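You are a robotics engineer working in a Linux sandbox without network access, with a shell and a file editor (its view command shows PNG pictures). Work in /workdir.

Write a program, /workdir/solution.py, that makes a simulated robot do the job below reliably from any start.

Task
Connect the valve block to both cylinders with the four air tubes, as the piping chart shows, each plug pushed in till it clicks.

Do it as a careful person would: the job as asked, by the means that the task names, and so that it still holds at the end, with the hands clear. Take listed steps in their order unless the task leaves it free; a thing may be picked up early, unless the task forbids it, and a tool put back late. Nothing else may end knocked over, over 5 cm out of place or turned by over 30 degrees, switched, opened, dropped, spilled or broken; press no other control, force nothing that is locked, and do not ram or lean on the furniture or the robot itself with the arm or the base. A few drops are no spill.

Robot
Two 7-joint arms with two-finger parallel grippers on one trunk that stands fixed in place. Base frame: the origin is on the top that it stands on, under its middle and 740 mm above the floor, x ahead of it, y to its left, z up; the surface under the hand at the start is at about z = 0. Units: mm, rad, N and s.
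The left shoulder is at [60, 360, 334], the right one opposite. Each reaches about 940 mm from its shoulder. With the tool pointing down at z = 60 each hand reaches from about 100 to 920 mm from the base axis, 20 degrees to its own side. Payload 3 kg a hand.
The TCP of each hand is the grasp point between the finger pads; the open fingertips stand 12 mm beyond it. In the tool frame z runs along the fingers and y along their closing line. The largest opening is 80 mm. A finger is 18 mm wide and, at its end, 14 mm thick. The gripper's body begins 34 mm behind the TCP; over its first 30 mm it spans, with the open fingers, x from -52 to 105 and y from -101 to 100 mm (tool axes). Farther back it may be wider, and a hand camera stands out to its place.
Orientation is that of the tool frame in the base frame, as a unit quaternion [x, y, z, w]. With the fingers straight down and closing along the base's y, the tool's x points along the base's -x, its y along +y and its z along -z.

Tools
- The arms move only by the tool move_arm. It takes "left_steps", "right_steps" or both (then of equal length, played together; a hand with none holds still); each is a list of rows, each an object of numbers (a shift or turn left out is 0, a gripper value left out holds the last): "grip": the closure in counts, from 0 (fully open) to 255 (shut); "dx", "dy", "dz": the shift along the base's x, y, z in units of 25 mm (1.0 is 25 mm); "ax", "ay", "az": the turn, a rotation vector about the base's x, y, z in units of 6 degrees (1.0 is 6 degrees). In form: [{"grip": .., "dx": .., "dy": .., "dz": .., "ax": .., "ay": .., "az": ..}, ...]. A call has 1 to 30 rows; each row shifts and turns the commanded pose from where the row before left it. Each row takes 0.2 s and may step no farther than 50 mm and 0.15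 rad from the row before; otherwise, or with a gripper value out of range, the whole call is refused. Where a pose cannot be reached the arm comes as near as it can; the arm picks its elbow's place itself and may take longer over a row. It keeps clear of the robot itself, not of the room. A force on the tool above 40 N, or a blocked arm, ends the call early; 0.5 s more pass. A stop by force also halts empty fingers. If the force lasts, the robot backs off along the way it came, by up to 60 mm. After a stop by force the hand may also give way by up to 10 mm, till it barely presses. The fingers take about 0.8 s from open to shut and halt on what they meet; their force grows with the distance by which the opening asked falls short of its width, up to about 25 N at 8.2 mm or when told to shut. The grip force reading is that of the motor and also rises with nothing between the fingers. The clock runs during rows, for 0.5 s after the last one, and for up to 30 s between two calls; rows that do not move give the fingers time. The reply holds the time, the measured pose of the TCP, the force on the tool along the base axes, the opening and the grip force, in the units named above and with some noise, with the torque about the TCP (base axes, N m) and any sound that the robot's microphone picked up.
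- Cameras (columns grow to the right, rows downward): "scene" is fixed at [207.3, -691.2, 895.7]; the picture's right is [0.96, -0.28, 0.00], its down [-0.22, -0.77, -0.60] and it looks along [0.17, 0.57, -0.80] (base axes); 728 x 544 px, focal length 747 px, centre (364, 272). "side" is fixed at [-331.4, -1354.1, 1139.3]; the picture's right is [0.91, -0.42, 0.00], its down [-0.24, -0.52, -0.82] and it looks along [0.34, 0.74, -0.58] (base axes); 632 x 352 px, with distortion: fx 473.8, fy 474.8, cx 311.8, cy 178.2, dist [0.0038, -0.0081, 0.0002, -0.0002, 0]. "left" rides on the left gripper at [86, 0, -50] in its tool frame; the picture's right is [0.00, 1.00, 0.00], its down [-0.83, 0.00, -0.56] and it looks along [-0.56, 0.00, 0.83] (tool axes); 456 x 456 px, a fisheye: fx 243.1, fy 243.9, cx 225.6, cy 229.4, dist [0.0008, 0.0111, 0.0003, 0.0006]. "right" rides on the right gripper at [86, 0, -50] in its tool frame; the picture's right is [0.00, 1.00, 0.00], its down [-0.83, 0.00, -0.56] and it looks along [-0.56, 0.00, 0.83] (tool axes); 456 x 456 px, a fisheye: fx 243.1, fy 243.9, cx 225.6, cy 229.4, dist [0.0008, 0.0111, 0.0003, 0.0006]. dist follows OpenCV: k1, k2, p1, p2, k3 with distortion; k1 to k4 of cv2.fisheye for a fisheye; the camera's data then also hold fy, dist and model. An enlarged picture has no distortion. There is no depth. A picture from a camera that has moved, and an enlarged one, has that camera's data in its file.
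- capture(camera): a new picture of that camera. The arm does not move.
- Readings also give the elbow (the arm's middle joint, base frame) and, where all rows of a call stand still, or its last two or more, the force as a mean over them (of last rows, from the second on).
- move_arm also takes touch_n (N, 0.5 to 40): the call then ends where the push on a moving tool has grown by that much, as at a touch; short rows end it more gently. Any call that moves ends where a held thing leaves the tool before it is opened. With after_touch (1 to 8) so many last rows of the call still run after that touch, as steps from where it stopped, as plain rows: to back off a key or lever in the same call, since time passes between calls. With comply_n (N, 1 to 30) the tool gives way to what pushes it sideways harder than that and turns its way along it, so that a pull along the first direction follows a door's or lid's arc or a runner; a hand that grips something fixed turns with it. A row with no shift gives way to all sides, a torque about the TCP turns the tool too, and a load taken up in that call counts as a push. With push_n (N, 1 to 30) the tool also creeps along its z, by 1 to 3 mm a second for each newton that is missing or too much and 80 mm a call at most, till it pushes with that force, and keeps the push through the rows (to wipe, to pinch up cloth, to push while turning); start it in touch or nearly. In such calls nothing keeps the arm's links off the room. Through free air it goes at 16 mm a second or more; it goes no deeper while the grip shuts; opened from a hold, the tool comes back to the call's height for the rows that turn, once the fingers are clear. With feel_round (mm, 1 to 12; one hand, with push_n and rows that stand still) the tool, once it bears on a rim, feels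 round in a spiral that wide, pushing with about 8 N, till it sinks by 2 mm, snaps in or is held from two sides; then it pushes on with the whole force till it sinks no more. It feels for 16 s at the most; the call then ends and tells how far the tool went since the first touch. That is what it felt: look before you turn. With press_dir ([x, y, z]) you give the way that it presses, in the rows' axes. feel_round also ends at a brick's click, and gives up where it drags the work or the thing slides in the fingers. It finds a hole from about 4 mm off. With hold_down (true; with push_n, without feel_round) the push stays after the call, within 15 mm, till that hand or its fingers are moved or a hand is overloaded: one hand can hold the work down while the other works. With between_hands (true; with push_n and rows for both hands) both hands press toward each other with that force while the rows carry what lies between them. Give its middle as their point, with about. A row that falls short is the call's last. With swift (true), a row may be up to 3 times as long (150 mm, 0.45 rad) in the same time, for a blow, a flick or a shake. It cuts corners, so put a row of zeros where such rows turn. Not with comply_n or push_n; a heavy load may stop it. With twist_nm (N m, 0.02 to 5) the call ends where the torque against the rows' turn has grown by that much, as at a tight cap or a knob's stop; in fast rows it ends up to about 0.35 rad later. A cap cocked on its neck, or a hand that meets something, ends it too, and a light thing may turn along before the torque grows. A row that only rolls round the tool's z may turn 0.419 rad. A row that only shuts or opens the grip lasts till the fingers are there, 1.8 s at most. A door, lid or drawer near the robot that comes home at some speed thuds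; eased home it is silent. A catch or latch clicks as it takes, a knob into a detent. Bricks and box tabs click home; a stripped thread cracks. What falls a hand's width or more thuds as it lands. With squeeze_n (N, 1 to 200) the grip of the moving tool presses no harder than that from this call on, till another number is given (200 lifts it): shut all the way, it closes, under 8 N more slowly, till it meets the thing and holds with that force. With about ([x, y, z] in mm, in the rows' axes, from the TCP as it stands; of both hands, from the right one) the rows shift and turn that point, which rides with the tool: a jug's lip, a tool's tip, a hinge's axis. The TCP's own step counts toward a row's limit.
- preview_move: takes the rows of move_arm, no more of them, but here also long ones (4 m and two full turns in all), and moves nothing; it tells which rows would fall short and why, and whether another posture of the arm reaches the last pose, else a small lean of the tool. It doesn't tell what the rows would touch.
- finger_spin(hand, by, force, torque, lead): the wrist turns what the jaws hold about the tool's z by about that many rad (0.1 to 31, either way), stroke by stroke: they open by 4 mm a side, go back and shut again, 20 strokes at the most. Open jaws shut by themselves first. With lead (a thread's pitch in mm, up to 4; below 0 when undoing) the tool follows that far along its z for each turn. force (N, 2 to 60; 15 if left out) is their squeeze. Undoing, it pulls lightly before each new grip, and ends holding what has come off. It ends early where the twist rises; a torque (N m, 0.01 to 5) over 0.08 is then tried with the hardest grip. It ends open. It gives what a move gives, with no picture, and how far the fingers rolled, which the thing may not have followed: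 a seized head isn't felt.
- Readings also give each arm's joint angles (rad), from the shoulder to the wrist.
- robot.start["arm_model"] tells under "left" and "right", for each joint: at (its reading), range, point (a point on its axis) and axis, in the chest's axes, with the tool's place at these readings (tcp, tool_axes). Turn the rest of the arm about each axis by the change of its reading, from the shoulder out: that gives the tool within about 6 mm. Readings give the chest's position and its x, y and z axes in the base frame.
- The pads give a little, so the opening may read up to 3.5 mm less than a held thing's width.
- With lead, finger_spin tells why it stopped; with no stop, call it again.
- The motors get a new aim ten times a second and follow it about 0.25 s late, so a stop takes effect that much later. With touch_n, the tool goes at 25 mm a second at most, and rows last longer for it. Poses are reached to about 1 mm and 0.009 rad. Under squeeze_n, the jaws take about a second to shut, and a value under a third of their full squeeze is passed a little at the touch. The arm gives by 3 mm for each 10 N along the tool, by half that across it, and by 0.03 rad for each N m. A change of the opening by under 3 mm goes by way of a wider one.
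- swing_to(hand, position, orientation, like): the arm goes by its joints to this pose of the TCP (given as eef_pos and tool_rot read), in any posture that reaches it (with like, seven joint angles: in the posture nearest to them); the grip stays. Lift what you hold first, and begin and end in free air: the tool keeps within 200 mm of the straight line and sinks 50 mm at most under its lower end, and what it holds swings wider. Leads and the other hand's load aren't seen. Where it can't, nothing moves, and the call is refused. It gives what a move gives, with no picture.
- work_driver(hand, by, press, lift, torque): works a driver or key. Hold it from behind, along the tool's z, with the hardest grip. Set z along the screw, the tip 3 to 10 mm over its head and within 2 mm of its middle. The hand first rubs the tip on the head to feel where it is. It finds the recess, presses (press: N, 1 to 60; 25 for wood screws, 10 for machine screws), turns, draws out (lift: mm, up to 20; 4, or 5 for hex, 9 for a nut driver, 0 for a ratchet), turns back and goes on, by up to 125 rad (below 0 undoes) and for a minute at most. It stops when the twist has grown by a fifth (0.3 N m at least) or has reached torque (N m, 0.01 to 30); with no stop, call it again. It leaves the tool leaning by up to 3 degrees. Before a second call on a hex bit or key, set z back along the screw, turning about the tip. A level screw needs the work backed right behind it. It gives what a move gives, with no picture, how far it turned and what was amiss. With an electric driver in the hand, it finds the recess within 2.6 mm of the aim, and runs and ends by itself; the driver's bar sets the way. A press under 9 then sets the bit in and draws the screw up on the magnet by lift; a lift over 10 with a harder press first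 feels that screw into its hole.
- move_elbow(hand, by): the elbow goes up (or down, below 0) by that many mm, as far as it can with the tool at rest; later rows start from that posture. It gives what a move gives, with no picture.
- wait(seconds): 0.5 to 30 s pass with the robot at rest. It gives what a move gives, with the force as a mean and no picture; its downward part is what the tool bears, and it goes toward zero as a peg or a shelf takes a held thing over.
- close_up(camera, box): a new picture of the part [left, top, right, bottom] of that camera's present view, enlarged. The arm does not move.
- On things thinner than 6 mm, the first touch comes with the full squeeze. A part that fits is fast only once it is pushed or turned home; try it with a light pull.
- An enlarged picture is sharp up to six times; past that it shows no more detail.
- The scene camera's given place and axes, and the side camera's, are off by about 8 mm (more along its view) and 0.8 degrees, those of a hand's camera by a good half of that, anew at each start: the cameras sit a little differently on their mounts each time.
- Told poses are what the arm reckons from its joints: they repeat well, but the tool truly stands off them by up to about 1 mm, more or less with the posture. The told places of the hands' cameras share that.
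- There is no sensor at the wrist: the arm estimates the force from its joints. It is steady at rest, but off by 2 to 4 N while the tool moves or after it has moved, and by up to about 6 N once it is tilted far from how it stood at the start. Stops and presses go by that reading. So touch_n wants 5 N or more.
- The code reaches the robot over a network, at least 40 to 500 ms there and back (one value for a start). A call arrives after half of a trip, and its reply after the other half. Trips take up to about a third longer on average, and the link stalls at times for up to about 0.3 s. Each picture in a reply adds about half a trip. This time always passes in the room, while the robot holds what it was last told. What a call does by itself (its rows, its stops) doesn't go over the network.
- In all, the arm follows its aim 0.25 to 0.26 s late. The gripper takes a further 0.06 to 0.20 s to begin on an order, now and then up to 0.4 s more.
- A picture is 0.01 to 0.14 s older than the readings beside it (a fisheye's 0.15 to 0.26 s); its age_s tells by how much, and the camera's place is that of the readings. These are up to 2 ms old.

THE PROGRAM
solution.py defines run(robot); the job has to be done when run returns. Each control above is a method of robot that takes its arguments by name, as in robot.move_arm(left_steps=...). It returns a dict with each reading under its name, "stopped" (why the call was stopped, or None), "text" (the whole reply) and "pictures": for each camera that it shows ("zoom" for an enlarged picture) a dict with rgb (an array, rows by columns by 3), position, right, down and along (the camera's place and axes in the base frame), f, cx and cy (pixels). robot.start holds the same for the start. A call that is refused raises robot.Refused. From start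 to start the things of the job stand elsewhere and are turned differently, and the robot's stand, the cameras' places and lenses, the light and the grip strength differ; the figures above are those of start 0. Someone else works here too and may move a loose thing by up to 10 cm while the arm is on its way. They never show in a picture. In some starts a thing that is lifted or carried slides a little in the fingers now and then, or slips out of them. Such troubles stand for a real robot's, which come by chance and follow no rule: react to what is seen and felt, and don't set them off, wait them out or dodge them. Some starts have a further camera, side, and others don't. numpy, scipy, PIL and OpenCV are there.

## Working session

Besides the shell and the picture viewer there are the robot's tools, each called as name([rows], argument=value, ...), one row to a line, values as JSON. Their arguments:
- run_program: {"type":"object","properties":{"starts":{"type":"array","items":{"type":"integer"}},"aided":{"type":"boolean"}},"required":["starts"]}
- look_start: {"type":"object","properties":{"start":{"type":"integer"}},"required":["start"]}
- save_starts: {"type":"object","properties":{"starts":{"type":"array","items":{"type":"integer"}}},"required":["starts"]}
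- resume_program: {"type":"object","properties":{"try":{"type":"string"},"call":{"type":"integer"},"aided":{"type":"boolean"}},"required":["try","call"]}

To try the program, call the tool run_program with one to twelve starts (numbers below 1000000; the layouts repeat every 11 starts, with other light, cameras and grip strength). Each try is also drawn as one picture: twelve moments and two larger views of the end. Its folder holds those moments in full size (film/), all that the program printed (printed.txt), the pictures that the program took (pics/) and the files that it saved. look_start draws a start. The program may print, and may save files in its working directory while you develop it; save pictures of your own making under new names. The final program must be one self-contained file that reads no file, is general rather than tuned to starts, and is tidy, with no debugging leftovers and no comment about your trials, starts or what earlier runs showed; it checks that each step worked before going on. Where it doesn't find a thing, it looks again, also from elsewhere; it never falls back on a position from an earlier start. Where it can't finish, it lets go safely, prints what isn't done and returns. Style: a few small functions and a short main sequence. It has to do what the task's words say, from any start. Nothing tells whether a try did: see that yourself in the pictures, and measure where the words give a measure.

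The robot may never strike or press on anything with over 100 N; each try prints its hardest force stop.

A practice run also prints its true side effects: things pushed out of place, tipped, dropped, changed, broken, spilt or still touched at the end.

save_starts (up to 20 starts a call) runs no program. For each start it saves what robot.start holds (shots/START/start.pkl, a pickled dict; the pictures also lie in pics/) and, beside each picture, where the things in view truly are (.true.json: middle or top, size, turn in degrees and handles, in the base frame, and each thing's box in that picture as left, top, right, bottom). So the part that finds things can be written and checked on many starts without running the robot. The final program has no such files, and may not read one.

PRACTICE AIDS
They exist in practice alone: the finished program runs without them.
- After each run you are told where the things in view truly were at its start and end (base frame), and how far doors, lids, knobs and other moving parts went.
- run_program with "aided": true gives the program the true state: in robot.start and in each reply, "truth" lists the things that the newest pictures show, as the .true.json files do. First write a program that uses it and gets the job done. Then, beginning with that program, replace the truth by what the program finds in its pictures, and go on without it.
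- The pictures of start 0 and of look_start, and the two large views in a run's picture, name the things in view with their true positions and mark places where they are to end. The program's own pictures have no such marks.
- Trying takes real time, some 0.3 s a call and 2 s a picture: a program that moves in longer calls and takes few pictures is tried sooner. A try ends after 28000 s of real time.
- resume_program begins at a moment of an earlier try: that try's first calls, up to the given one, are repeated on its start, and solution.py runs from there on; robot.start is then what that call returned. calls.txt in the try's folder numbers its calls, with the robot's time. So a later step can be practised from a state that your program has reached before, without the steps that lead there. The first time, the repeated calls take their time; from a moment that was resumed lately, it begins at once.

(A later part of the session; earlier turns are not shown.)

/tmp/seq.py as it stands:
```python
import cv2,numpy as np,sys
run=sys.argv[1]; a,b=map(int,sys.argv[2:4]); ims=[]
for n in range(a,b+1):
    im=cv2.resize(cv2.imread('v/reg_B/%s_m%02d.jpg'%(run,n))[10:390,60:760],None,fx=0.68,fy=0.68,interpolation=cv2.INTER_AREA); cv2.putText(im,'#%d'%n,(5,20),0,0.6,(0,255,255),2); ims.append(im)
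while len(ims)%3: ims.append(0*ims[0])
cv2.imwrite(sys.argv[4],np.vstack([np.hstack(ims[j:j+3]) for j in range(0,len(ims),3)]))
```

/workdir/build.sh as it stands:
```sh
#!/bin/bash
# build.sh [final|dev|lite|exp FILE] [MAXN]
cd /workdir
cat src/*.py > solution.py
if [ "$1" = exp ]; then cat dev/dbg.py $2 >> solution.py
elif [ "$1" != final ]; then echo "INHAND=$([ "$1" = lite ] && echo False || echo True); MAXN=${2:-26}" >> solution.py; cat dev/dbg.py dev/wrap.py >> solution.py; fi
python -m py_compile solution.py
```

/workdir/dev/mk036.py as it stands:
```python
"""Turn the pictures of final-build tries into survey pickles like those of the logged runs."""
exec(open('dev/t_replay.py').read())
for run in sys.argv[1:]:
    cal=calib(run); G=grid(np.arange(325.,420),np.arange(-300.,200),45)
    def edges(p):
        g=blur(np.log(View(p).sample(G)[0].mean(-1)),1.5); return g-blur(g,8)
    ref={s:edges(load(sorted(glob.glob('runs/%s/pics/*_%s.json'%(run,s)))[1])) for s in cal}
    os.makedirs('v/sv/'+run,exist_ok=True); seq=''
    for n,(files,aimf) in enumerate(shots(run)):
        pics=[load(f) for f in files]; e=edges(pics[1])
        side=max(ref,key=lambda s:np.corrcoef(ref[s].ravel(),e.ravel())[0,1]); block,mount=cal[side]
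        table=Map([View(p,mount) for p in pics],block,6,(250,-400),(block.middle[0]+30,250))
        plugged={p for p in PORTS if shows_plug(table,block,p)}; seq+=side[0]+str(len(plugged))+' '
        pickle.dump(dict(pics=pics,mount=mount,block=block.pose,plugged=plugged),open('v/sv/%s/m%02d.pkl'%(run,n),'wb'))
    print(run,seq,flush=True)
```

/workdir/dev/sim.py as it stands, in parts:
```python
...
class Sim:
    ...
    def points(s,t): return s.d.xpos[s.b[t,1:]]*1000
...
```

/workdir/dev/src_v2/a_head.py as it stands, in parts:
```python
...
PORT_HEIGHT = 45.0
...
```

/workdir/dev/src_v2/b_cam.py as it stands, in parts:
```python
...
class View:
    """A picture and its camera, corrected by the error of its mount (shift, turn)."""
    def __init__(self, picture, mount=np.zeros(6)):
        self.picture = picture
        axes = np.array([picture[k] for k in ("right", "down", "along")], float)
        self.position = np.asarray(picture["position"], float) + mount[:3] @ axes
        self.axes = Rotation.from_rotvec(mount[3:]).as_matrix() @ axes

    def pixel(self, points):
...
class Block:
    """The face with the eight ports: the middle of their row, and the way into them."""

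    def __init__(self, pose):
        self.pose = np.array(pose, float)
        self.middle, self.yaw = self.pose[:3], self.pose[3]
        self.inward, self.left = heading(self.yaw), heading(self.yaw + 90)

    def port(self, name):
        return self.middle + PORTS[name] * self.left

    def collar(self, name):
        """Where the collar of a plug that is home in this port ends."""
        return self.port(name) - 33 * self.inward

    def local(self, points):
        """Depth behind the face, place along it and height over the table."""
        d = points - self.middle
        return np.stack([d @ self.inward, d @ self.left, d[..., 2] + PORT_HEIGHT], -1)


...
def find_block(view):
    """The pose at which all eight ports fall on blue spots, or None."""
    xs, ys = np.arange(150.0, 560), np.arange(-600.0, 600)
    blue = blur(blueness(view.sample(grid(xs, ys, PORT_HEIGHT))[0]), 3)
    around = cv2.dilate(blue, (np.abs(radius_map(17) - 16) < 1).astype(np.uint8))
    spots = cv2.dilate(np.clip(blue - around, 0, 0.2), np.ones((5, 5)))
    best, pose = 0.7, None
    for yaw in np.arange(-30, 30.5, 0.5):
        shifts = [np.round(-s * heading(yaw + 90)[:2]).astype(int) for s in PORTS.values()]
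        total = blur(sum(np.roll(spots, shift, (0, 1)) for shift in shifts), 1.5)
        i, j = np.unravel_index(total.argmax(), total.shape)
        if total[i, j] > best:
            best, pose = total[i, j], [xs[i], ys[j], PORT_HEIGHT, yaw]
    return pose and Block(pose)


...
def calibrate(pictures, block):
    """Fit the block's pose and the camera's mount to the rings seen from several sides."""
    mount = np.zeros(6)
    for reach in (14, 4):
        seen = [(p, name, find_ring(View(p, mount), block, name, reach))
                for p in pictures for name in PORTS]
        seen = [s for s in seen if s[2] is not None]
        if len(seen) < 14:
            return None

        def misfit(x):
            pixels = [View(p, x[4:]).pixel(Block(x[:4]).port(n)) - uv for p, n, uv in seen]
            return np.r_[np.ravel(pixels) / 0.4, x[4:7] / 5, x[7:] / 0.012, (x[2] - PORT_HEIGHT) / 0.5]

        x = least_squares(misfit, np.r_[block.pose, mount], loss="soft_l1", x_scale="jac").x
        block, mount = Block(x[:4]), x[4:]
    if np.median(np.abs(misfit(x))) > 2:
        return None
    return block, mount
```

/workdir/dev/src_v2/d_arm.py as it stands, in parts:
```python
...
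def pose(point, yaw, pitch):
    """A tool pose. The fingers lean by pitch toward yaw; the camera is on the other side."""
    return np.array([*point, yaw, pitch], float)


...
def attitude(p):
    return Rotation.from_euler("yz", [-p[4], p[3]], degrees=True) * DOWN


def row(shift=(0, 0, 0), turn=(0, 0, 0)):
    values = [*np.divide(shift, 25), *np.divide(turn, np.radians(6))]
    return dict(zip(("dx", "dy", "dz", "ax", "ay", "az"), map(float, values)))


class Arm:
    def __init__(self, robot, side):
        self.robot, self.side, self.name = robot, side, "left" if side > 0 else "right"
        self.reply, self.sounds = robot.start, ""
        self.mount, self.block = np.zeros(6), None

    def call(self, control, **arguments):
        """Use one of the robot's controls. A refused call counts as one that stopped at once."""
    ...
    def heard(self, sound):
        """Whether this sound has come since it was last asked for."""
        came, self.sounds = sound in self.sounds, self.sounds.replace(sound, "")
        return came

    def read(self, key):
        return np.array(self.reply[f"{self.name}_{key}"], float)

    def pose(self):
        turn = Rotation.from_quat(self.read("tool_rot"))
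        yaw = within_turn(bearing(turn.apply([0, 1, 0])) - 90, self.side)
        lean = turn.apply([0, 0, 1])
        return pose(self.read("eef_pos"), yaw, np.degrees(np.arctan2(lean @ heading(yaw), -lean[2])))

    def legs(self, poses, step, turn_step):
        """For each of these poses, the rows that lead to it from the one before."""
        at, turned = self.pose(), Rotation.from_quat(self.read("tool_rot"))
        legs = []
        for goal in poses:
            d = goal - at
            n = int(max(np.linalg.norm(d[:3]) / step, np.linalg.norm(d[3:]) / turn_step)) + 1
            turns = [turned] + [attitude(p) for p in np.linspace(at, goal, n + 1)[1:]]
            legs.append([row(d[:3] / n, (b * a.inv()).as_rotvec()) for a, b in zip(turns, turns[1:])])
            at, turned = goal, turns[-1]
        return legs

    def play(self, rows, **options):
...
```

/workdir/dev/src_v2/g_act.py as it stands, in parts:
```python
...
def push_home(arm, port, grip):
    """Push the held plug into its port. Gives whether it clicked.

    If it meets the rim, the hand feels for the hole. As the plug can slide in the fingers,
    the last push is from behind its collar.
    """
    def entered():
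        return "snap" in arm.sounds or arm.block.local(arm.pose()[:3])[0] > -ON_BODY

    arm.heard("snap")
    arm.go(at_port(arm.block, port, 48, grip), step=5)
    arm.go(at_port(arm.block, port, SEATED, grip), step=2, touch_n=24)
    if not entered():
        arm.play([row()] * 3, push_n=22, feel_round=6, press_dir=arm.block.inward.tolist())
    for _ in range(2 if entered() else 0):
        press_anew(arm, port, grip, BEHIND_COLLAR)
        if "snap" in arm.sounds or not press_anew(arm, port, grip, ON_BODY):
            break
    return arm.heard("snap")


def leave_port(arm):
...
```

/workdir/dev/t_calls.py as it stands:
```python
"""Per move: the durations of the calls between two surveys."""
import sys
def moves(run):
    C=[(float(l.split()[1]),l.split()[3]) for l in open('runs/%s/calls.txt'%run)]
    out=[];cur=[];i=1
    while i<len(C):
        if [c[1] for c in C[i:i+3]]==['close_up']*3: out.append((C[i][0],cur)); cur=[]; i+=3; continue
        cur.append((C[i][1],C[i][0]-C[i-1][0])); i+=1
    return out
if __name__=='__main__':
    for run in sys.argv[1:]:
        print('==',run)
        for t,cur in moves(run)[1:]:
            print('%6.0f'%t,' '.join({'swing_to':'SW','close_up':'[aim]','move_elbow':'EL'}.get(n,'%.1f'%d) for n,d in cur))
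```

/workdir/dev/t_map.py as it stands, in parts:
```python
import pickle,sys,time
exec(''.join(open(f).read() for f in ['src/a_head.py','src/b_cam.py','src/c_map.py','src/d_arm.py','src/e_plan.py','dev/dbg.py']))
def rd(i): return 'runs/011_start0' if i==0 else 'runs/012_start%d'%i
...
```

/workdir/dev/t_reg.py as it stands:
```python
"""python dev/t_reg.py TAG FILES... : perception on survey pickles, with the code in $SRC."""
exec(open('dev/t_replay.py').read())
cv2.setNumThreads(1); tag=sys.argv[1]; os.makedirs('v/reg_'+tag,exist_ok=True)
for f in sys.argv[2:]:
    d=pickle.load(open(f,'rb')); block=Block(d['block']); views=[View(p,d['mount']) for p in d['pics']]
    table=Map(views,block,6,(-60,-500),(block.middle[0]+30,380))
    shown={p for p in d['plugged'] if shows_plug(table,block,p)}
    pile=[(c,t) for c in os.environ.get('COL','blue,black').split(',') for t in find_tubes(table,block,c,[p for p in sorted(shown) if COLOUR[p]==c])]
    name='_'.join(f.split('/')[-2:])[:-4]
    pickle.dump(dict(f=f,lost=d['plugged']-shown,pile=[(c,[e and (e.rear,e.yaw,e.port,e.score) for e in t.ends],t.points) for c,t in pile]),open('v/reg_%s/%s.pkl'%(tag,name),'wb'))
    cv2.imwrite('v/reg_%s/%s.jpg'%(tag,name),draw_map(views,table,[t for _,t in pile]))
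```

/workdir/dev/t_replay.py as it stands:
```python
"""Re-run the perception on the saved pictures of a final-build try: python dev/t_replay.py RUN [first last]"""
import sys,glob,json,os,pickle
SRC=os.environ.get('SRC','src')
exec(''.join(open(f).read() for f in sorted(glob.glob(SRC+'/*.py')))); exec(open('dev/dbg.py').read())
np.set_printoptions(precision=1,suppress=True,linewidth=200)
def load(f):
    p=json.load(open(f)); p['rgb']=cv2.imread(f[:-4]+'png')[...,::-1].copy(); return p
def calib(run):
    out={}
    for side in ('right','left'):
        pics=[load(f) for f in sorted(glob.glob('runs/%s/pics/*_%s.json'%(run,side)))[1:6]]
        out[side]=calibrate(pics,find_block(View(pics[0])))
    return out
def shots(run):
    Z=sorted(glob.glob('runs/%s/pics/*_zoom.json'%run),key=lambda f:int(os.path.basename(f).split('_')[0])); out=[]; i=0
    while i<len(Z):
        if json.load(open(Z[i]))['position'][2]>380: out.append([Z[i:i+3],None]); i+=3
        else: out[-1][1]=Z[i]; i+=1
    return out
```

```bash
cd /workdir && python dev/t_calls.py 038_start40001 | cut -c1-220; cat dev/t_slips.py; python dev/t_slips.py 038
```

```text
== 038_start40001
    96 13.2 3.4 SW 0.1 5.8 1.7 1.6 2.7 2.4 2.6 1.9 5.4 SW
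   116 7.5 4.2 SW 1.2 [aim] SW
   177 7.5 4.1 0.8 [aim] 1.7 2.6 1.1 6.6 6.8 3.2 0.7 0.9 EL 6.7 4.0 1.3 2.1 3.2 SW
   212 9.5 5.8 1.1 1.6 2.6 5.5 1.8 5.5 SW
   266 8.0 4.4 SW 1.1 [aim] 1.7 2.7 1.0 6.7 6.6 3.6 1.5 2.0 EL 1.8 1.0 2.1 3.4 SW
   328 13.3 3.4 SW 0.2 4.0 SW 1.4 [aim] 1.8 2.6 1.0 6.6 6.7 2.6 1.4 2.7 1.0 1.9 3.0 SW
   392 8.1 3.5 SW 1.0 [aim] 1.7 2.6 1.1 6.6 6.7 3.3 1.2 2.6 1.0 4.5 1.7 2.2 1.2 2.4 2.2 1.5 1.6 2.2 SW
   424 11.1 3.5 SW 0.1 2.2 1.0 1.7 2.6 3.8 1.9 1.6 SW
   476 7.7 3.5 1.2 [aim] 1.8 2.6 1.2 4.8 1.7 2.7 1.0 4.5 1.5 2.4 1.6 2.8 2.3 1.4 1.8 1.9 SW
   550 11.3 3.4 SW 0.1 4.0 SW 1.3 [aim] 1.7 2.6 1.1 6.6 6.7 2.6 1.3 2.6 1.0 4.4 1.5 2.2 1.2 2.3 2.4 1.4 1.6 2.0 SW
   611 10.6 3.4 SW 0.1 3.4 SW 1.3 [aim] 1.7 2.6 1.0 5.5 1.3 2.8 1.2 4.4 1.5 2.4 1.2 2.6 2.5 1.5 1.8 1.8 SW
   642 10.0 3.5 SW 0.1 2.7 1.2 1.6 2.7 2.9 2.0 1.8 SW
   709 6.6 4.4 SW 1.2 [aim] 1.7 2.6 1.3 6.6 6.6 3.7 1.2 2.6 1.1 4.4 1.7 2.4 1.3 2.4 2.4 1.4 1.6 1.9 SW
   769 10.4 3.4 SW 0.2 3.8 SW 1.3 [aim] 1.7 2.7 1.0 6.0 1.3 2.6 1.0 4.5 1.4 2.5 1.0 2.8 1.8 1.5 1.7 2.0 SW
   792 6.3 2.7 1.2 1.6 2.7 2.9 2.2 1.8 SW
   858 6.0 3.9 SW 1.2 [aim] 1.7 2.6 1.1 6.6 6.6 3.5 1.2 2.6 1.1 4.4 1.6 2.5 1.2 2.6 1.8 1.5 1.6 1.8 SW
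   919 9.1 3.5 SW 0.1 4.8 SW 1.3 [aim] 1.8 2.6 1.0 6.6 1.1 1.3 2.6 1.0 4.4 1.5 2.2 1.3 2.5 1.8 1.5 1.6 1.9 SW
import sys,os,glob; sys.path.insert(0,'dev')
from t_calls import moves
for run in sorted(os.path.basename(p) for p in glob.glob('runs/%s_*'%sys.argv[1])):
    M=moves(run)[1:]; odd=[]
    for t,cur in M:
        names=[n for n,_ in cur]
        if 'close_up' not in names: continue
        d=[x for n,x in cur[names.index('close_up')+1:-1]]
        grips=[i for i in range(1,len(d)-2) if 0.8<d[i]<1.45 and 2.2<d[i-1]<3.3]
        if len(grips)<2 or len(d)<9: odd.append('      %5.0f '%t+' '.join('%.1f'%x for x in d))
    lg='runs/%s/log.txt'%run
    print(run,'surveys',len(M)+1,'cut short',len(odd),('| log: '+', '.join(l.split()[0]+' '+l.split()[1] for l in open(lg) if 'failed' in l)) if os.path.exists(lg) else '')
    print('\n'.join(odd)) if odd else None
038_start40000 surveys 16 cut short 2 
        160 1.7 2.6 1.0 6.6 6.6 1.0 1.7 2.6 1.5 2.0 3.2
        699 1.7 2.6 1.0 6.6 6.6 3.4 1.4 2.6 1.5 2.0 3.2
038_start40001 surveys 18 cut short 3 
        116 
        177 1.7 2.6 1.1 6.6 6.8 3.2 0.7 0.9 2.4 6.7 4.0 1.3 2.1 3.2
        266 1.7 2.7 1.0 6.7 6.6 3.6 1.5 2.0 1.7 1.8 1.0 2.1 3.4
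038_start40002 surveys 15 cut short 0 
038_start40003 surveys 14 cut short 5 
        123 2.2 2.9 1.4 7.0 7.0 3.5 2.2 2.9 1.9 2.6 3.6
        225 2.3 3.0 1.4 6.9 7.0 4.0 1.8 3.0 1.5 2.4 3.6
        303 2.2 3.0 1.5 7.0 7.0 3.6 1.6 3.0 1.3 4.8 2.1 2.7 1.6 2.8 3.2 1.7 2.0 2.6
        376 2.3 3.0 1.6 5.6 1.5 3.0 1.5 4.8 2.0 2.8 1.7 2.8 2.7 1.7 4.6 2.3
        718 2.3 3.1 1.4 5.8 1.6 2.9 1.5 4.8 1.8 2.8 1.5 3.2 1.5 1.7 2.0 2.4
038_start40004 surveys 17 cut short 2 
        155 2.0 2.7 1.2 6.8 6.8 5.3 1.7 2.8 1.7 2.3 3.6
        259 2.0 2.8 1.2 6.7 7.1 4.0 1.7 2.8 1.6 1.8 2.3 3.4
038_start40005 surveys 23 cut short 3 
        192 2.0 2.7 1.2 3.4 1.4 4.0
        626 1.9 2.8 1.2 6.8 6.7 3.2 1.6 2.7 1.7 2.2 3.3
        925 1.9 2.8 1.1 2.3 1.6 2.7
038_start40006 surveys 15 cut short 3 
        105 1.9 2.7 1.1 6.8 6.7 2.7 1.5 2.7 1.1 2.1
        173 1.9 2.7 1.1 6.7 6.7 4.9 1.5 2.7 1.5 1.1 2.3 3.6
        634 1.9 2.7 1.1 6.7 6.7 4.7 1.5 2.3 1.5 1.0 2.4 3.5
038_start40007 surveys 20 cut short 2 
        123 1.8 2.7 1.1 6.7 6.6 4.7 1.5 2.7 1.5 1.1 2.3 3.7
        774 1.9 2.6 1.3 3.1 1.5 2.5
038_start40008 surveys 17 cut short 2 
        206 1.9 2.7 1.2 6.8 6.8 4.3 1.6 2.7 1.6 2.2 3.5
        883 1.9 2.7 1.2 6.8 6.7 4.1 1.6 2.8 1.7 2.3 3.3
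038_start40009 surveys 20 cut short 0 
038_start40010 surveys 70 cut short 12 
        448 1.6 2.5 1.0 4.0 1.2 3.4
       1632 2.1 2.1 1.6 2.3 2.8
       1712 1.7 2.5 1.0 2.5 2.3 3.4
       1786 1.6 2.6 1.1 2.2 1.6 1.3
       2093 1.7 2.6 1.3 3.1 3.0
       2460 2.0 2.6 0.9 2.9 2.6 2.6 1.5 2.1 2.9
       2673 1.6 2.6 1.0 2.1 1.5 1.2
       2715 1.1 1.9 6.6 4.8 1.0 2.7 3.2
       2766 1.1 7.3 2.4 6.6 4.9 1.1 3.0 3.1
       2809 1.7 2.1 6.6 4.8 1.0 2.5 3.2
       2857 0.8 7.4 3.5 6.6 2.5 2.8 3.2
       3098 1.6 2.6 1.1 1.3 2.2 3.3
038_start40014 surveys 20 cut short 8 
        221 2.2 3.0 1.3 7.0 7.0 4.0 1.7 3.0 1.8 2.4 3.6
        300 2.2 3.0 1.6 7.0 7.1 3.4 1.6 2.9 1.4 4.8 1.9 2.9 1.5 3.0 2.5 2.0 2.0 2.6
        397 2.3 2.9 1.5 5.1 2.0 2.9 1.4 4.7 1.8 2.9 1.6 3.1 2.5 1.8 2.2 2.1
        715 2.2 3.0 1.3 3.1 1.8 3.0
        751 2.3 3.0 1.3 2.7 1.8 3.1
        836 2.3 2.9 1.5 5.3 1.5 3.0 1.4 4.8 1.8 2.6 1.6 1.4 2.2 1.5 2.1 2.0 2.3
        995 2.1 3.0 1.3 3.0 2.1 3.8
       1081 2.2 2.9 1.8 7.0 7.0 4.3 1.6 2.9 1.5 4.8 2.2 2.8 1.4 2.8 2.8 1.8 2.0 2.2
```

```bash
cd /workdir && awk '$2>115 && $2<180' runs/038_start40001/calls.txt | tr '\n' ';'; echo; awk '$2>240 && $2<268' runs/038_start40001/calls.txt | tr '\n' ';'
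cat > dev/x_show.py <<'EOF'
def run(robot):
    print(robot.start['text'][:2500])
    for c in ('scene',): robot.capture(camera=c)
EOF
./build.sh exp dev/x_show.py; python dev/mk036.py 038_start40001; python dev/t_pl.py 2 038_start40001:2 038_start40001:4
```

```text
58 116.2 s swing_to;59 116.3 s close_up;60 116.5 s close_up;61 116.7 s close_up;62 124.2 s preview_move;63 128.3 s move_arm;64 129.1 s move_arm;65 129.2 s close_up;66 130.9 s move_arm;67 133.5 s move_arm;68 134.6 s move_arm;69 141.2 s move_arm;70 148.0 s move_arm;71 151.2 s move_arm;72 151.9 s move_arm;73 152.8 s move_arm;74 155.2 s move_elbow;75 161.9 s move_arm;76 165.9 s move_arm;77 167.2 s move_arm;78 169.3 s move_arm;79 172.5 s move_arm;80 176.8 s swing_to;81 177.0 s close_up;82 177.2 s close_up;83 177.3 s close_up;
105 246.3 s move_arm;106 249.9 s move_arm;107 251.4 s move_arm;108 253.4 s move_arm;109 255.1 s move_elbow;110 256.9 s move_arm;111 257.9 s move_arm;112 260.0 s move_arm;113 263.4 s move_arm;114 265.4 s swing_to;115 265.6 s close_up;116 265.8 s close_up;117 265.9 s close_up;038_start40001 l0 r0 r0 r0 r0 r0 l0 l1 r1 r2 l3 r4 l4 l5 r6 r6 r7 l8 
# 038_start40001:2 blue (8,-218,-98) (65,149,82) | blue (276,-327,-90) (284,47,81) | black (131,120,90) (142,-251,-89) | black (226,-258,-92) (185,107,105)
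      1.6 2 tube 4 [ 141. -219.   16.  -88.   20.] -> (80,-196,-93) (104,175,86)
      1.6 2 tube 6 [ 140. -203.   16.  -90.   20.] -> (100,-196,-90) (104,175,89)
    best 1.6 3 tube 2 [192.  91.  16. 106.  20.] -> (100,196,86) (79,-175,-93)
# 038_start40001:4 blue (63,150,84) (8,-217,-98) | blue (272,-319,-79) (182,37,108) | black (142,-250,-89) (131,120,90) | black (100,198,89) (50,-168,-103)
      1.7 2 tube 6 [ 142. -204.   16.  -91.   20.] -> (100,-196,-94) (129,174,85)
      1.8 2 tube 6 [ 142. -204.   16.  -91.   20.] -> (120,-196,-91) (130,175,88)
    best 2.0 1 tube 4 [194.   6.  16. 109.  20.] -> (100,196,90) (104,-175,-89)
```

resume_program(try="038_start40001", call=72)

```text
start 40001: the program ran to its end; ended at 151 s after 1 calls; force stops 1, the hardest at 40 N; side effects: air tube is still touched; picture: runs/039_start40001/film.png
truly, at the start (base frame, mm): blue air tube middle [41.0, -34.0, 4.0]; blue tube plug middle [69.0, 171.0, 7.0], turned -95.0 degrees; blue tube plug middle [4.0, -238.0, 7.0], turned -78.0 degrees; black air tube middle [140.0, -64.0, 4.0]; black tube plug middle [131.0, 143.0, 7.0], turned -85.0 degrees; black tube plug middle [141.0, -271.0, 7.0], turned -68.0 degrees; blue air tube middle [278.0, -137.0, 6.0]; blue tube plug middle [283.0, 70.0, 7.0], turned 174.0 degrees; blue tube plug middle [273.0, -344.0, 7.0], turned -1.0 degrees; black air tube middle [238.0, -71.0, 4.0]; black tube plug middle [245.0, 136.0, 7.0], turned -89.0 degrees; black tube plug middle [223.0, -277.0, 7.0], turned -72.0 degrees; leaflet middle [529.0, -445.0, 133.0], turned -90.0 degrees; piping chart middle [522.0, 6.0, 133.0], turned -92.0 degrees; filter bowl middle [200.0, -450.0, 111.0], turned -90.0 degrees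; baffle nut middle [200.0, -450.0, 106.0], turned -90.0 degrees
truly, at the end (base frame, mm): blue air tube middle [41.0, -34.0, 4.0]; blue tube plug middle [69.0, 171.0, 7.0], turned -95.0 degrees; blue tube plug middle [4.0, -238.0, 7.0], turned -78.0 degrees; black air tube middle [140.0, -64.0, 4.0]; black tube plug middle [131.0, 143.0, 7.0], turned -85.0 degrees; black tube plug middle [141.0, -271.0, 7.0], turned -68.0 degrees; blue air tube middle [278.0, -137.0, 6.0]; blue tube plug middle [283.0, 70.0, 7.0], turned 174.0 degrees; blue tube plug middle [273.0, -344.0, 7.0], turned -1.0 degrees; black air tube middle [81.0, 21.0, 57.0]; black tube plug middle [100.0, 221.0, 101.0], turned 174.0 degrees; black tube plug middle [51.0, -176.0, 7.0], turned -10.0 degrees; tie carton middle [390.0, 450.0, 23.0], turned -88.0 degrees; fuse carton middle [500.0, 310.0, 23.0], turned -85.0 degrees; piping chart middle [522.0, 6.0, 133.0], turned -92.0 degrees
time_s: 151.0
left_eef_pos: [379.3, 380.3, 599.5]
left_tool_rot: [0.0, 1.0, -0.003, -0.002]
left_ft_force: [-1.9, 0.6, 0.4]
left_torque: [-0.07, -0.3, -0.05]
left_opening: 80.0
left_grip_force: 0.1
left_joint angles: [0.852, -0.789, -0.476, 1.95, -0.346, 1.904, 0.386]
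left_elbow: [-24.9, 514.9, 609.1]
right_eef_pos: [97.9, 163.6, 110.1]
right_tool_rot: [-0.678, 0.713, 0.121, 0.128]
right_ft_force: [-0.7, -2.2, 2.2]
right_torque: [0.01, -0.04, 0.13]
right_opening: 4.8
right_grip_force: 30.0
right_joint angles: [1.36, 0.3, 0.079, 2.515, -0.312, -0.026, 0.223]
right_elbow: [90.0, -190.3, 612.1]
right joints allow a turn about the tool's z of: [0.0, -4.538]
chest position: [-0.1, -0.0, 334.1]
chest axes: [[1.0, 0.0, 0.0], [0.0, 1.0, 0.0], [0.0, 0.0, 1.0]]
stops so far: 2, the hardest at 40 N
stopped in row 2 (right hand): the arm was blocked (arm near the robot's body); the commanded pose is now the measured one
```

View /workdir/runs/039_start40001/film.png

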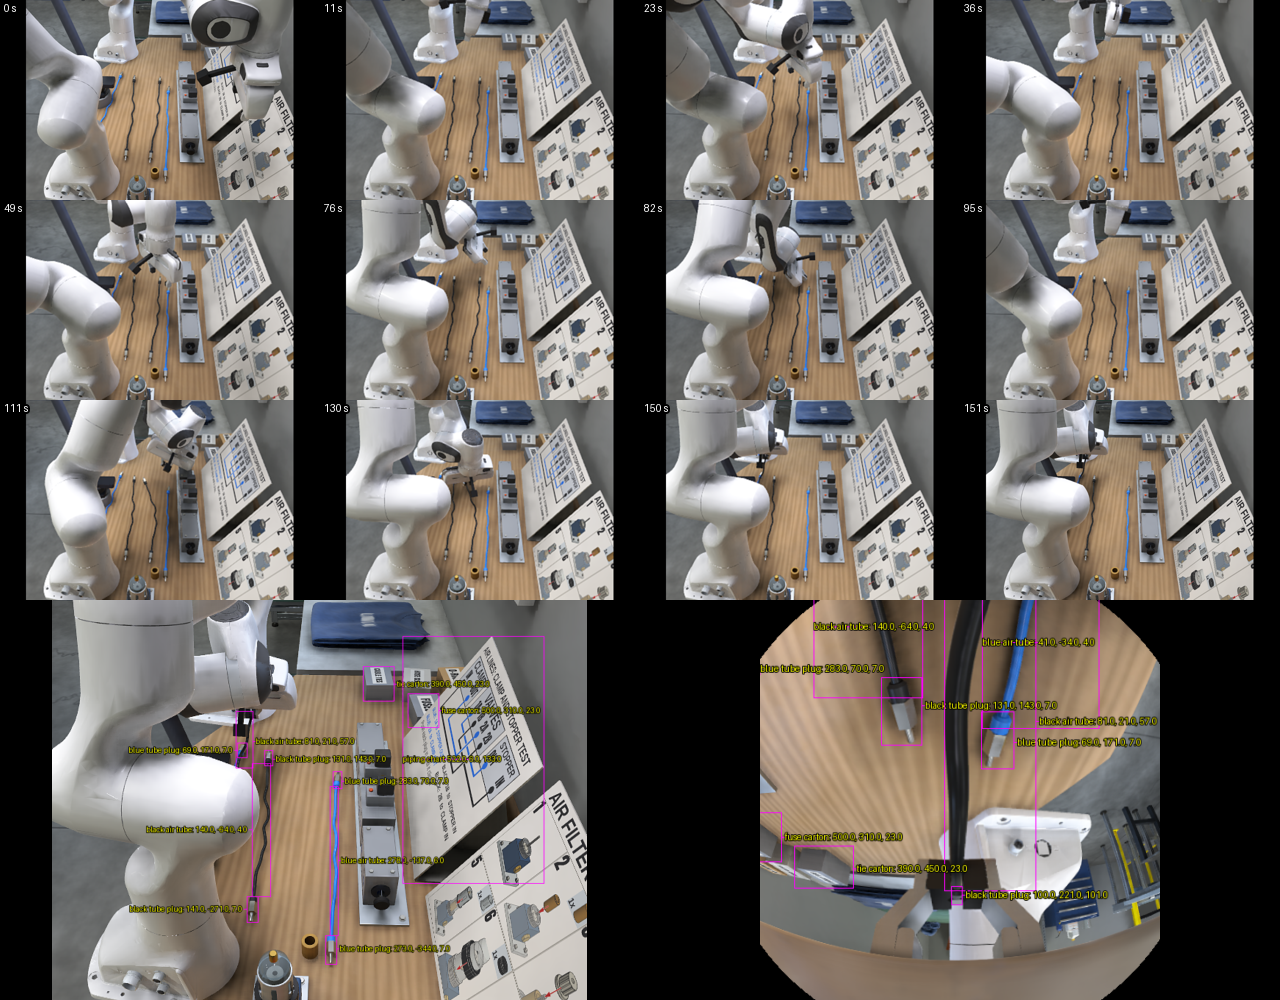

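```bash
cd /workdir && awk '$2>55 && $2<117' runs/038_start40001/calls.txt | tr '\n' ';'; python dev/t_pl.py 2 038_start40001:0 038_start40001:1; python dev/t_reg.py B v/sv/038_start40001/m0{0,1,2,3,4,5}.pkl; python /tmp/seq.py 038_start40001 0 5 v/seq.png
```

```text
37 65.9 s move_arm;38 69.3 s move_arm;39 70.3 s swing_to;40 70.4 s preview_move;41 76.2 s move_arm;42 77.9 s move_arm;43 79.5 s move_arm;44 82.2 s move_arm;45 84.6 s move_arm;46 87.2 s move_arm;47 89.1 s move_arm;48 94.5 s move_arm;49 95.6 s swing_to;50 95.7 s close_up;51 95.9 s close_up;52 96.1 s close_up;53 103.6 s preview_move;54 107.8 s move_arm;55 111.0 s swing_to;56 112.2 s move_arm;57 112.3 s close_up;58 116.2 s swing_to;59 116.3 s close_up;60 116.5 s close_up;61 116.7 s close_up;# 038_start40001:0 blue (277,-325,-91) (283,48,81) | blue (65,149,83) (9,-216,-99) | black (132,120,92) (143,-250,-89) | black (227,-256,-91) (246,113,84)
      1.6 2 tube 6 [ 142. -203.   16.  -89.   20.] -> (100,-196,-90) (104,175,89)
      1.6 2 plug 0 [132. 132.  16.  92.  20.] -> (100,196,86) (79,-175,-93)
    best 1.3 3 rake -4 [265. 146.  16. 180. -38.] -> (227,-258,-80) (177,113,98)
# 038_start40001:1 blue (275,-326,-90) (283,47,81) | blue (64,149,82) (8,-217,-98) | black (131,120,91) (142,-250,-89) | black (226,-252,-90) (185,106,105)
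      1.5 2 tube 4 [ 140. -219.   16.  -90.   20.] -> (80,-196,-93) (104,175,86)
      1.6 2 tube 4 [ 140. -219.   16.  -90.   20.] -> (100,-196,-90) (104,175,89)
    best 1.6 3 tube 2 [190.  92.  16. 108.  20.] -> (100,196,86) (79,-175,-93)
```

View /workdir/v/seq.png

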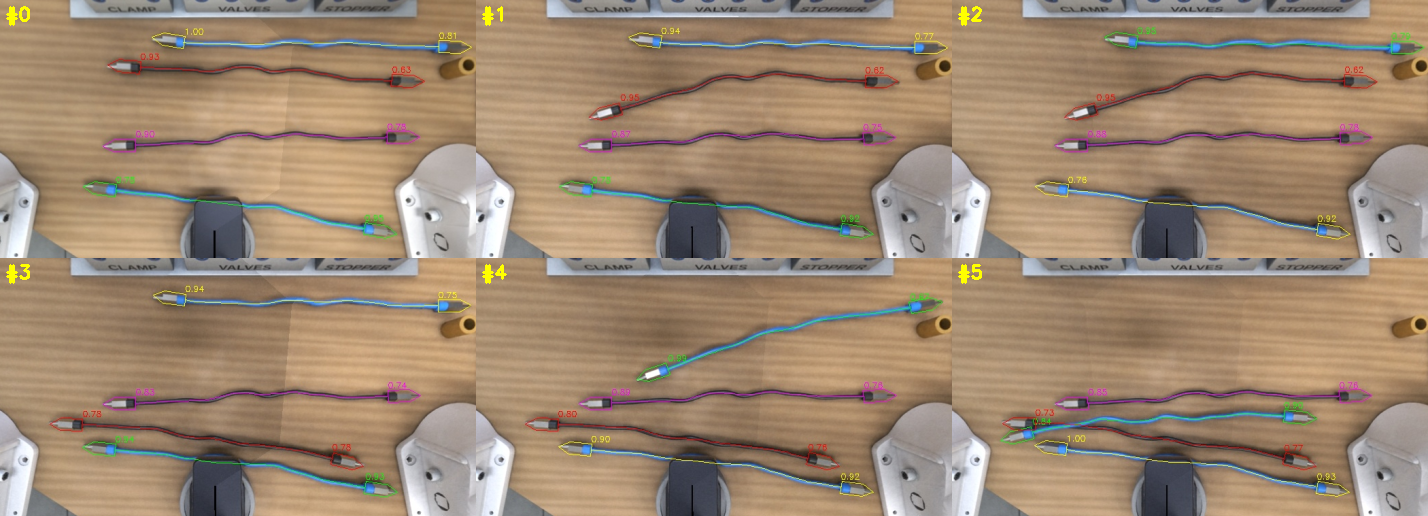

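resume_program(try="038_start40001", call=55)

```text
start 40001: the program ran to its end; ended at 111 s after 1 calls; force stops 1, the hardest at 40 N; side effects: none; picture: runs/040_start40001/film.png
truly, at the start (base frame, mm): blue air tube middle [41.0, -34.0, 4.0]; blue tube plug middle [69.0, 171.0, 7.0], turned -95.0 degrees; blue tube plug middle [4.0, -238.0, 7.0], turned -78.0 degrees; black air tube middle [140.0, -64.0, 4.0]; black tube plug middle [131.0, 143.0, 7.0], turned -85.0 degrees; black tube plug middle [141.0, -271.0, 7.0], turned -68.0 degrees; blue air tube middle [278.0, -137.0, 6.0]; blue tube plug middle [283.0, 70.0, 7.0], turned 174.0 degrees; blue tube plug middle [273.0, -344.0, 7.0], turned -1.0 degrees; black air tube middle [238.0, -71.0, 4.0]; black tube plug middle [245.0, 136.0, 7.0], turned -89.0 degrees; black tube plug middle [223.0, -277.0, 7.0], turned -72.0 degrees; leaflet middle [529.0, -445.0, 133.0], turned -90.0 degrees; piping chart middle [522.0, 6.0, 133.0], turned -92.0 degrees; filter bowl middle [200.0, -450.0, 111.0], turned -90.0 degrees; baffle nut middle [200.0, -450.0, 106.0], turned -90.0 degrees
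truly, at the end (base frame, mm): blue air tube middle [41.0, -34.0, 4.0]; blue tube plug middle [69.0, 171.0, 7.0], turned -95.0 degrees; blue tube plug middle [4.0, -238.0, 7.0], turned -78.0 degrees; black air tube middle [140.0, -64.0, 4.0]; black tube plug middle [131.0, 143.0, 7.0], turned -85.0 degrees; black tube plug middle [141.0, -271.0, 7.0], turned -68.0 degrees; blue air tube middle [278.0, -137.0, 6.0]; blue tube plug middle [283.0, 70.0, 7.0], turned 174.0 degrees; blue tube plug middle [273.0, -344.0, 7.0], turned -1.0 degrees; black air tube middle [220.0, -72.0, 4.0]; black tube plug middle [177.0, 129.0, 7.0], turned -9.0 degrees; black tube plug middle [223.0, -277.0, 7.0], turned -108.0 degrees; piping chart middle [522.0, 6.0, 133.0], turned -92.0 degrees; fuse carton middle [500.0, 310.0, 23.0], turned -85.0 degrees; tie carton middle [390.0, 450.0, 23.0], turned -88.0 degrees; shim carton middle [595.0, 315.0, 23.0], turned -93.0 degrees
time_s: 111.0
left_eef_pos: [379.3, 380.4, 599.5]
left_tool_rot: [0.0, 1.0, -0.003, -0.002]
left_ft_force: [-0.6, 0.7, 0.8]
left_torque: [-0.04, -0.17, -0.05]
left_opening: 80.0
left_grip_force: 0.1
left_joint angles: [0.853, -0.791, -0.476, 1.95, -0.346, 1.904, 0.387]
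left_elbow: [-24.9, 514.9, 608.1]
right_eef_pos: [267.1, 137.7, 90.1]
right_tool_rot: [-0.628, 0.746, 0.196, -0.101]
right_ft_force: [-2.2, -1.0, 1.8]
right_torque: [-0.15, -0.04, -0.07]
right_opening: 3.2
right_grip_force: 0.0
right_joint angles: [0.438, 0.517, 0.644, 2.222, 0.255, 0.578, -0.593]
right_elbow: [232.0, -225.3, 576.1]
chest position: [-0.1, -0.0, 334.1]
chest axes: [[1.0, 0.0, 0.0], [0.0, 1.0, 0.0], [0.0, 0.0, 1.0]]
stops so far: 1, the hardest at 40 N
stopped (right hand): the force on the tool passed its limit at 40 N (the readings are from after the stop); the commanded pose is now the measured one
```

View /workdir/runs/040_start40001/film.png

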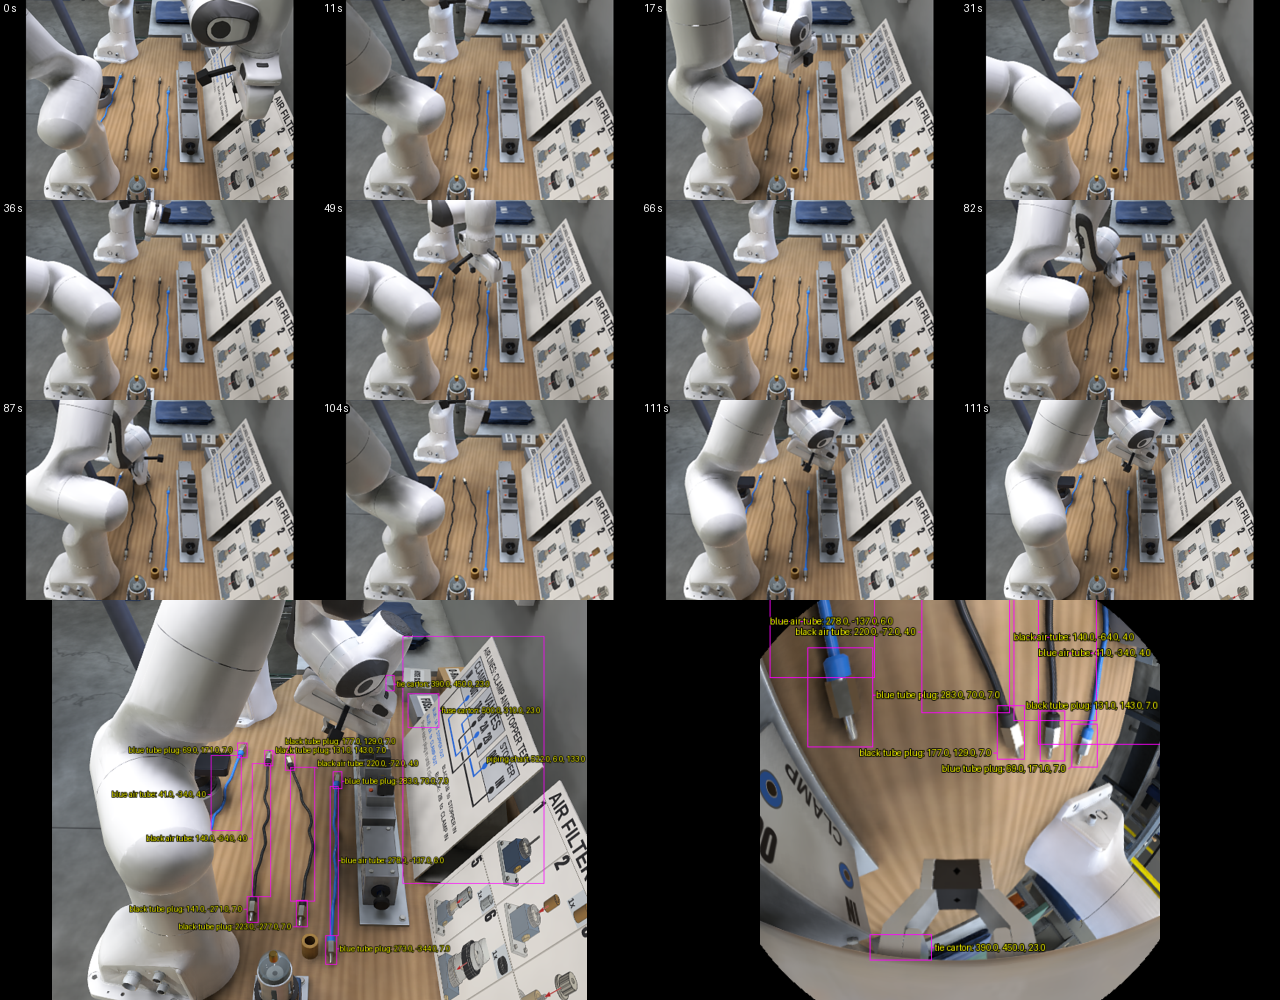

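```bash
cd /workdir && cat dev/fk.py | head -60; grep -n "take_posture\|REACHING\|FOLDED" src/*.py; ls dev/*.pkl; sed -n 1,60p dev/t_ik.py
```

```text
import numpy as np, pickle
from scipy.spatial.transform import Rotation as Rot
def fk(m,q):
    p=np.array(m['tcp'],float); R=Rot.from_matrix(np.array(m['tool_axes']).T)
    for i in range(6,-1,-1):
        T=Rot.from_rotvec(np.array(m['axis'][i])*(q[i]-m['at'][i])); o=np.array(m['point'][i])
        p=o+T.apply(p-o); R=T*R
    return p+[0,0,334],R
src/d_arm.py:7:REACHING_ACROSS = [0.7, 0.5, 0.7, 2.2, -1.5, 0.4, 1.1]
src/d_arm.py:8:FOLDED_BACK = [2.4, 0.3, -1.0, 2.8, 2.0, 0.3, -1.6]
src/d_arm.py:104:    def take_posture(self, p, joints):
src/d_arm.py:111:        self.take_posture(LOOK, OVER_THE_MIDDLE)
src/g_act.py:119:        arm.take_posture(way_to(move.grip)[-1], REACHING_ACROSS if across > 30 else FOLDED_BACK)
dev/cal.pkl
dev/reach.pkl
dev/scan.pkl
import glob,pickle,sys
exec(''.join(open(f).read() for f in sorted(glob.glob('src/[a-e]*.py'))))
np.set_printoptions(precision=1,suppress=True,linewidth=200)
m=pickle.load(open('shots/0/start.pkl','rb'))['arm_model']['left']
AX,PT,AT0=np.array(m['axis']),np.array(m['point']),np.array(m['at']); lo,hi=np.array(m['range']).T
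def fk(q):
    R=np.eye(3); t=np.zeros(3); ax=[]; pt=[]
    for i in range(7):
        ax.append(R@AX[i]); pt.append(R@PT[i]+t)
        T=cv2.Rodrigues(AX[i]*(q[i]-AT0[i]))[0]; t=R@(PT[i]-T@PT[i])+t; R=R@T
    p=R@m['tcp']+t; ax=np.array(ax); pt=np.array(pt)
    return p+[0,0,334],R@np.array(m['tool_axes']).T,pt+[0,0,334],np.r_[np.cross(ax,p-pt).T/300,ax.T]
def solve(q,P,n=60):
    q=np.array(q,float); A=attitude(P).as_matrix()
    for _ in range(n):
        p,R,pt,J=fk(q); e=np.r_[(P[:3]-p)/300,cv2.Rodrigues(A@R.T)[0].ravel()]
        if abs(e).max()<1e-4: break
        d=J.T@np.linalg.solve(J@J.T+1e-3*np.eye(6),e); q=np.clip(q+d*min(1,0.3/abs(d).max()),lo,hi)
    return q,abs(e).max()<2e-3,pt[3],np.linalg.svd(J)[1][-1]
if __name__=='__main__':
  rng=np.random.default_rng(0)
  for P in [(190,40,130,-70,20),(190,40,16,-70,20),(277,120,115,0,20),(277,120,54,0,20),(308,120,54,0,20)]:
    P=np.array(P,float); S=[]
    for k in range(500):
        q,ok,e,sv=solve(rng.uniform(lo,hi)*[.8,.6,.6,1,1,1,1],P)
        if ok and e[2]>330 and abs(q[2])<1.7 and all(abs(q-s[0]).max()>0.45 for s in S): S.append((q,e,sv))
    print(P)
    for q,e,sv in sorted(S,key=lambda s:s[0][4]): print('   ',q,e.round(),'sv %.2f'%sv)
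```

```bash
cd /workdir && grep -h "stop " runs/031*/log.txt | grep -i force | head -3; python - <<'EOF'
import re
def sub(f,a,b):
    s=open(f).read(); assert s.count(a)==1,(f,a,s.count(a)); open(f,'w').write(s.replace(a,b))
sub('src/b_cam.py','''    def __init__(self, pose):
        self.pose = np.array(pose, float)
        self.middle, self.yaw = self.pose[:3], self.pose[3]
''','''    def __init__(self, pose):
        self.pose = np.array(pose, float)       # x, y and yaw
        self.middle, self.yaw = np.r_[self.pose[:2], PORT_HEIGHT], self.pose[-1]
''')
sub('src/b_cam.py','[xs[i], ys[j], PORT_HEIGHT, yaw]','[xs[i], ys[j], yaw]')
sub('src/b_cam.py','''            pixels = [View(p, x[4:]).pixel(Block(x[:4]).port(n)) - uv for p, n, uv in seen]
            return np.r_[np.ravel(pixels) / 0.4, x[4:7] / 5, x[7:] / 0.012, (x[2] - PORT_HEIGHT) / 0.5]
''','''            pixels = [View(p, x[3:]).pixel(Block(x[:3]).port(n)) - uv for p, n, uv in seen]
            return np.r_[np.ravel(pixels) / 0.4, x[3:6] / 5, x[6:] / 0.012]
''')
sub('src/b_cam.py','Block(x[:4]), x[4:]','Block(x[:3]), x[3:]')
sub('src/b_cam.py','''        d = points - self.middle
        return np.stack([d @ self.inward, d @ self.left, d[..., 2] + PORT_HEIGHT], -1)''','''        d = points - self.middle
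        return np.stack([d @ self.inward, d @ self.left, points[..., 2]], -1)''')
sub('src/d_arm.py','''        at, turned = self.pose(), Rotation.from_quat(self.read("tool_rot"))
        legs = []
        for goal in poses:
            d = goal - at
            n = int(max(np.linalg.norm(d[:3]) / step, np.linalg.norm(d[3:]) / turn_step)) + 1
            turns = [turned] + [attitude(p) for p in np.linspace(at, goal, n + 1)[1:]]
            legs.append([row(d[:3] / n, (b * a.inv()).as_rotvec()) for a, b in zip(turns, turns[1:])])
            at, turned = goal, turns[-1]
        return legs
''','''        at, legs = self.pose(), []
        askew = (attitude(at).inv() * Rotation.from_quat(self.read("tool_rot"))).as_rotvec()
        for goal in poses:
            d = goal - at
            angle = np.linalg.norm(d[3:]) + np.degrees(np.linalg.norm(askew))
            n = int(max(np.linalg.norm(d[:3]) / step, angle / turn_step)) + 1
            turns = [attitude(at + share * d) * Rotation.from_rotvec((1 - share) * askew)
                     for share in np.linspace(0, 1, n + 1)]
            legs.append([row(d[:3] / n, (b * a.inv()).as_rotvec()) for a, b in zip(turns, turns[1:])])
            at, askew = goal, np.zeros(3)
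        return legs
''')
sub('src/d_arm.py','''        self.mount, self.block = np.zeros(6), None
''','''        self.mount, self.block = np.zeros(6), None
        self.missed_a_port = False
''')
sub('src/g_act.py','''    If it meets the rim, the hand feels for the hole. As the plug can slide in the fingers,
    the last push is from behind its collar.
''','''    If it meets the rim, the hand feels for the hole; after a miss, a lighter touch counts as the rim.
    As the plug can slide in the fingers, the last push is from behind its collar.
''')
sub('src/g_act.py','''SEATED, grip), step=2, touch_n=24)
    if not entered():''','''SEATED, grip), step=2, touch_n=8 if arm.missed_a_port else 24)
    if not entered():''')
sub('src/g_act.py','''            break
    return arm.heard("snap")
''','''            break
    arm.missed_a_port |= "snap" not in arm.sounds
    return arm.heard("snap")
''')
EOF
grep -n "block.pose\|\.pose\[" src/*.py; grep -hE "^ +[0-9.]+ +(START|FINISH|RELAY|BEND)" runs/033*/log.txt runs/031*/log.txt runs/027*/log.txt | grep -oE "\[[-0-9, ]+\]" > /tmp/grips.txt; wc -l /tmp/grips.txt
python - <<'EOF'
import numpy as np
G=np.array([eval(l) for l in open('/tmp/grips.txt')]); side=np.where(G[:,3]<0,1,-1); ac=-side*G[:,1]
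for s in (1,-1):
  for name,m in (('across',ac>=90),('none',(ac>30)&(ac<90)),('folded',ac<=30)):
    g=G[m&(side==s)]; print(s,name,len(g)); 
    if len(g): print(np.percentile(g,[0,10,50,90,100],axis=0).round().astype(int).T.tolist())
EOF
```

```text
 588.0         move_arm heard None stop row 6 (right hand): the force on the tool passed its limit at 40 N (the readings are from [ 99.3 211.2  22.9] {'touch_n': 8}
src/b_cam.py:45:        self.middle, self.yaw = np.r_[self.pose[:2], PORT_HEIGHT], self.pose[-1]
src/b_cam.py:125:        x = least_squares(misfit, np.r_[block.pose, mount], loss="soft_l1", x_scale="jac").x
451 /tmp/grips.txt
1 across 228
[[47, 61, 114, 203, 220], [-284, -214, -191, -137, -101], [13, 13, 16, 16, 16], [-120, -107, -94, -82, -73], [0, 0, 20, 20, 20]]
1 none 10
[[105, 138, 196, 221, 221], [-88, -87, -84, -51, -47], [13, 13, 13, 16, 16], [-110, -109, -80, -77, -76], [0, 0, 0, 20, 20]]
1 folded 2
[[164, 165, 168, 170, 171], [-19, -19, -18, -16, -16], [13, 13, 14, 16, 16], [-100, -99, -95, -91, -90], [0, 2, 10, 18, 20]]
-1 across 141
[[54, 87, 156, 208, 235], [92, 116, 177, 213, 253], [13, 13, 16, 16, 16], [52, 69, 89, 104, 115], [0, 0, 20, 20, 20]]
-1 none 40
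[[169, 180, 199, 214, 224], [32, 38, 49, 64, 84], [13, 16, 16, 16, 16], [50, 63, 70, 117, 122], [0, 18, 20, 20, 20]]
-1 folded 30
[[160, 164, 192, 210, 219], [-97, -86, -40, 20, 22], [13, 13, 16, 16, 16], [58, 65, 87, 118, 124], [0, 0, 20, 20, 20]]
```

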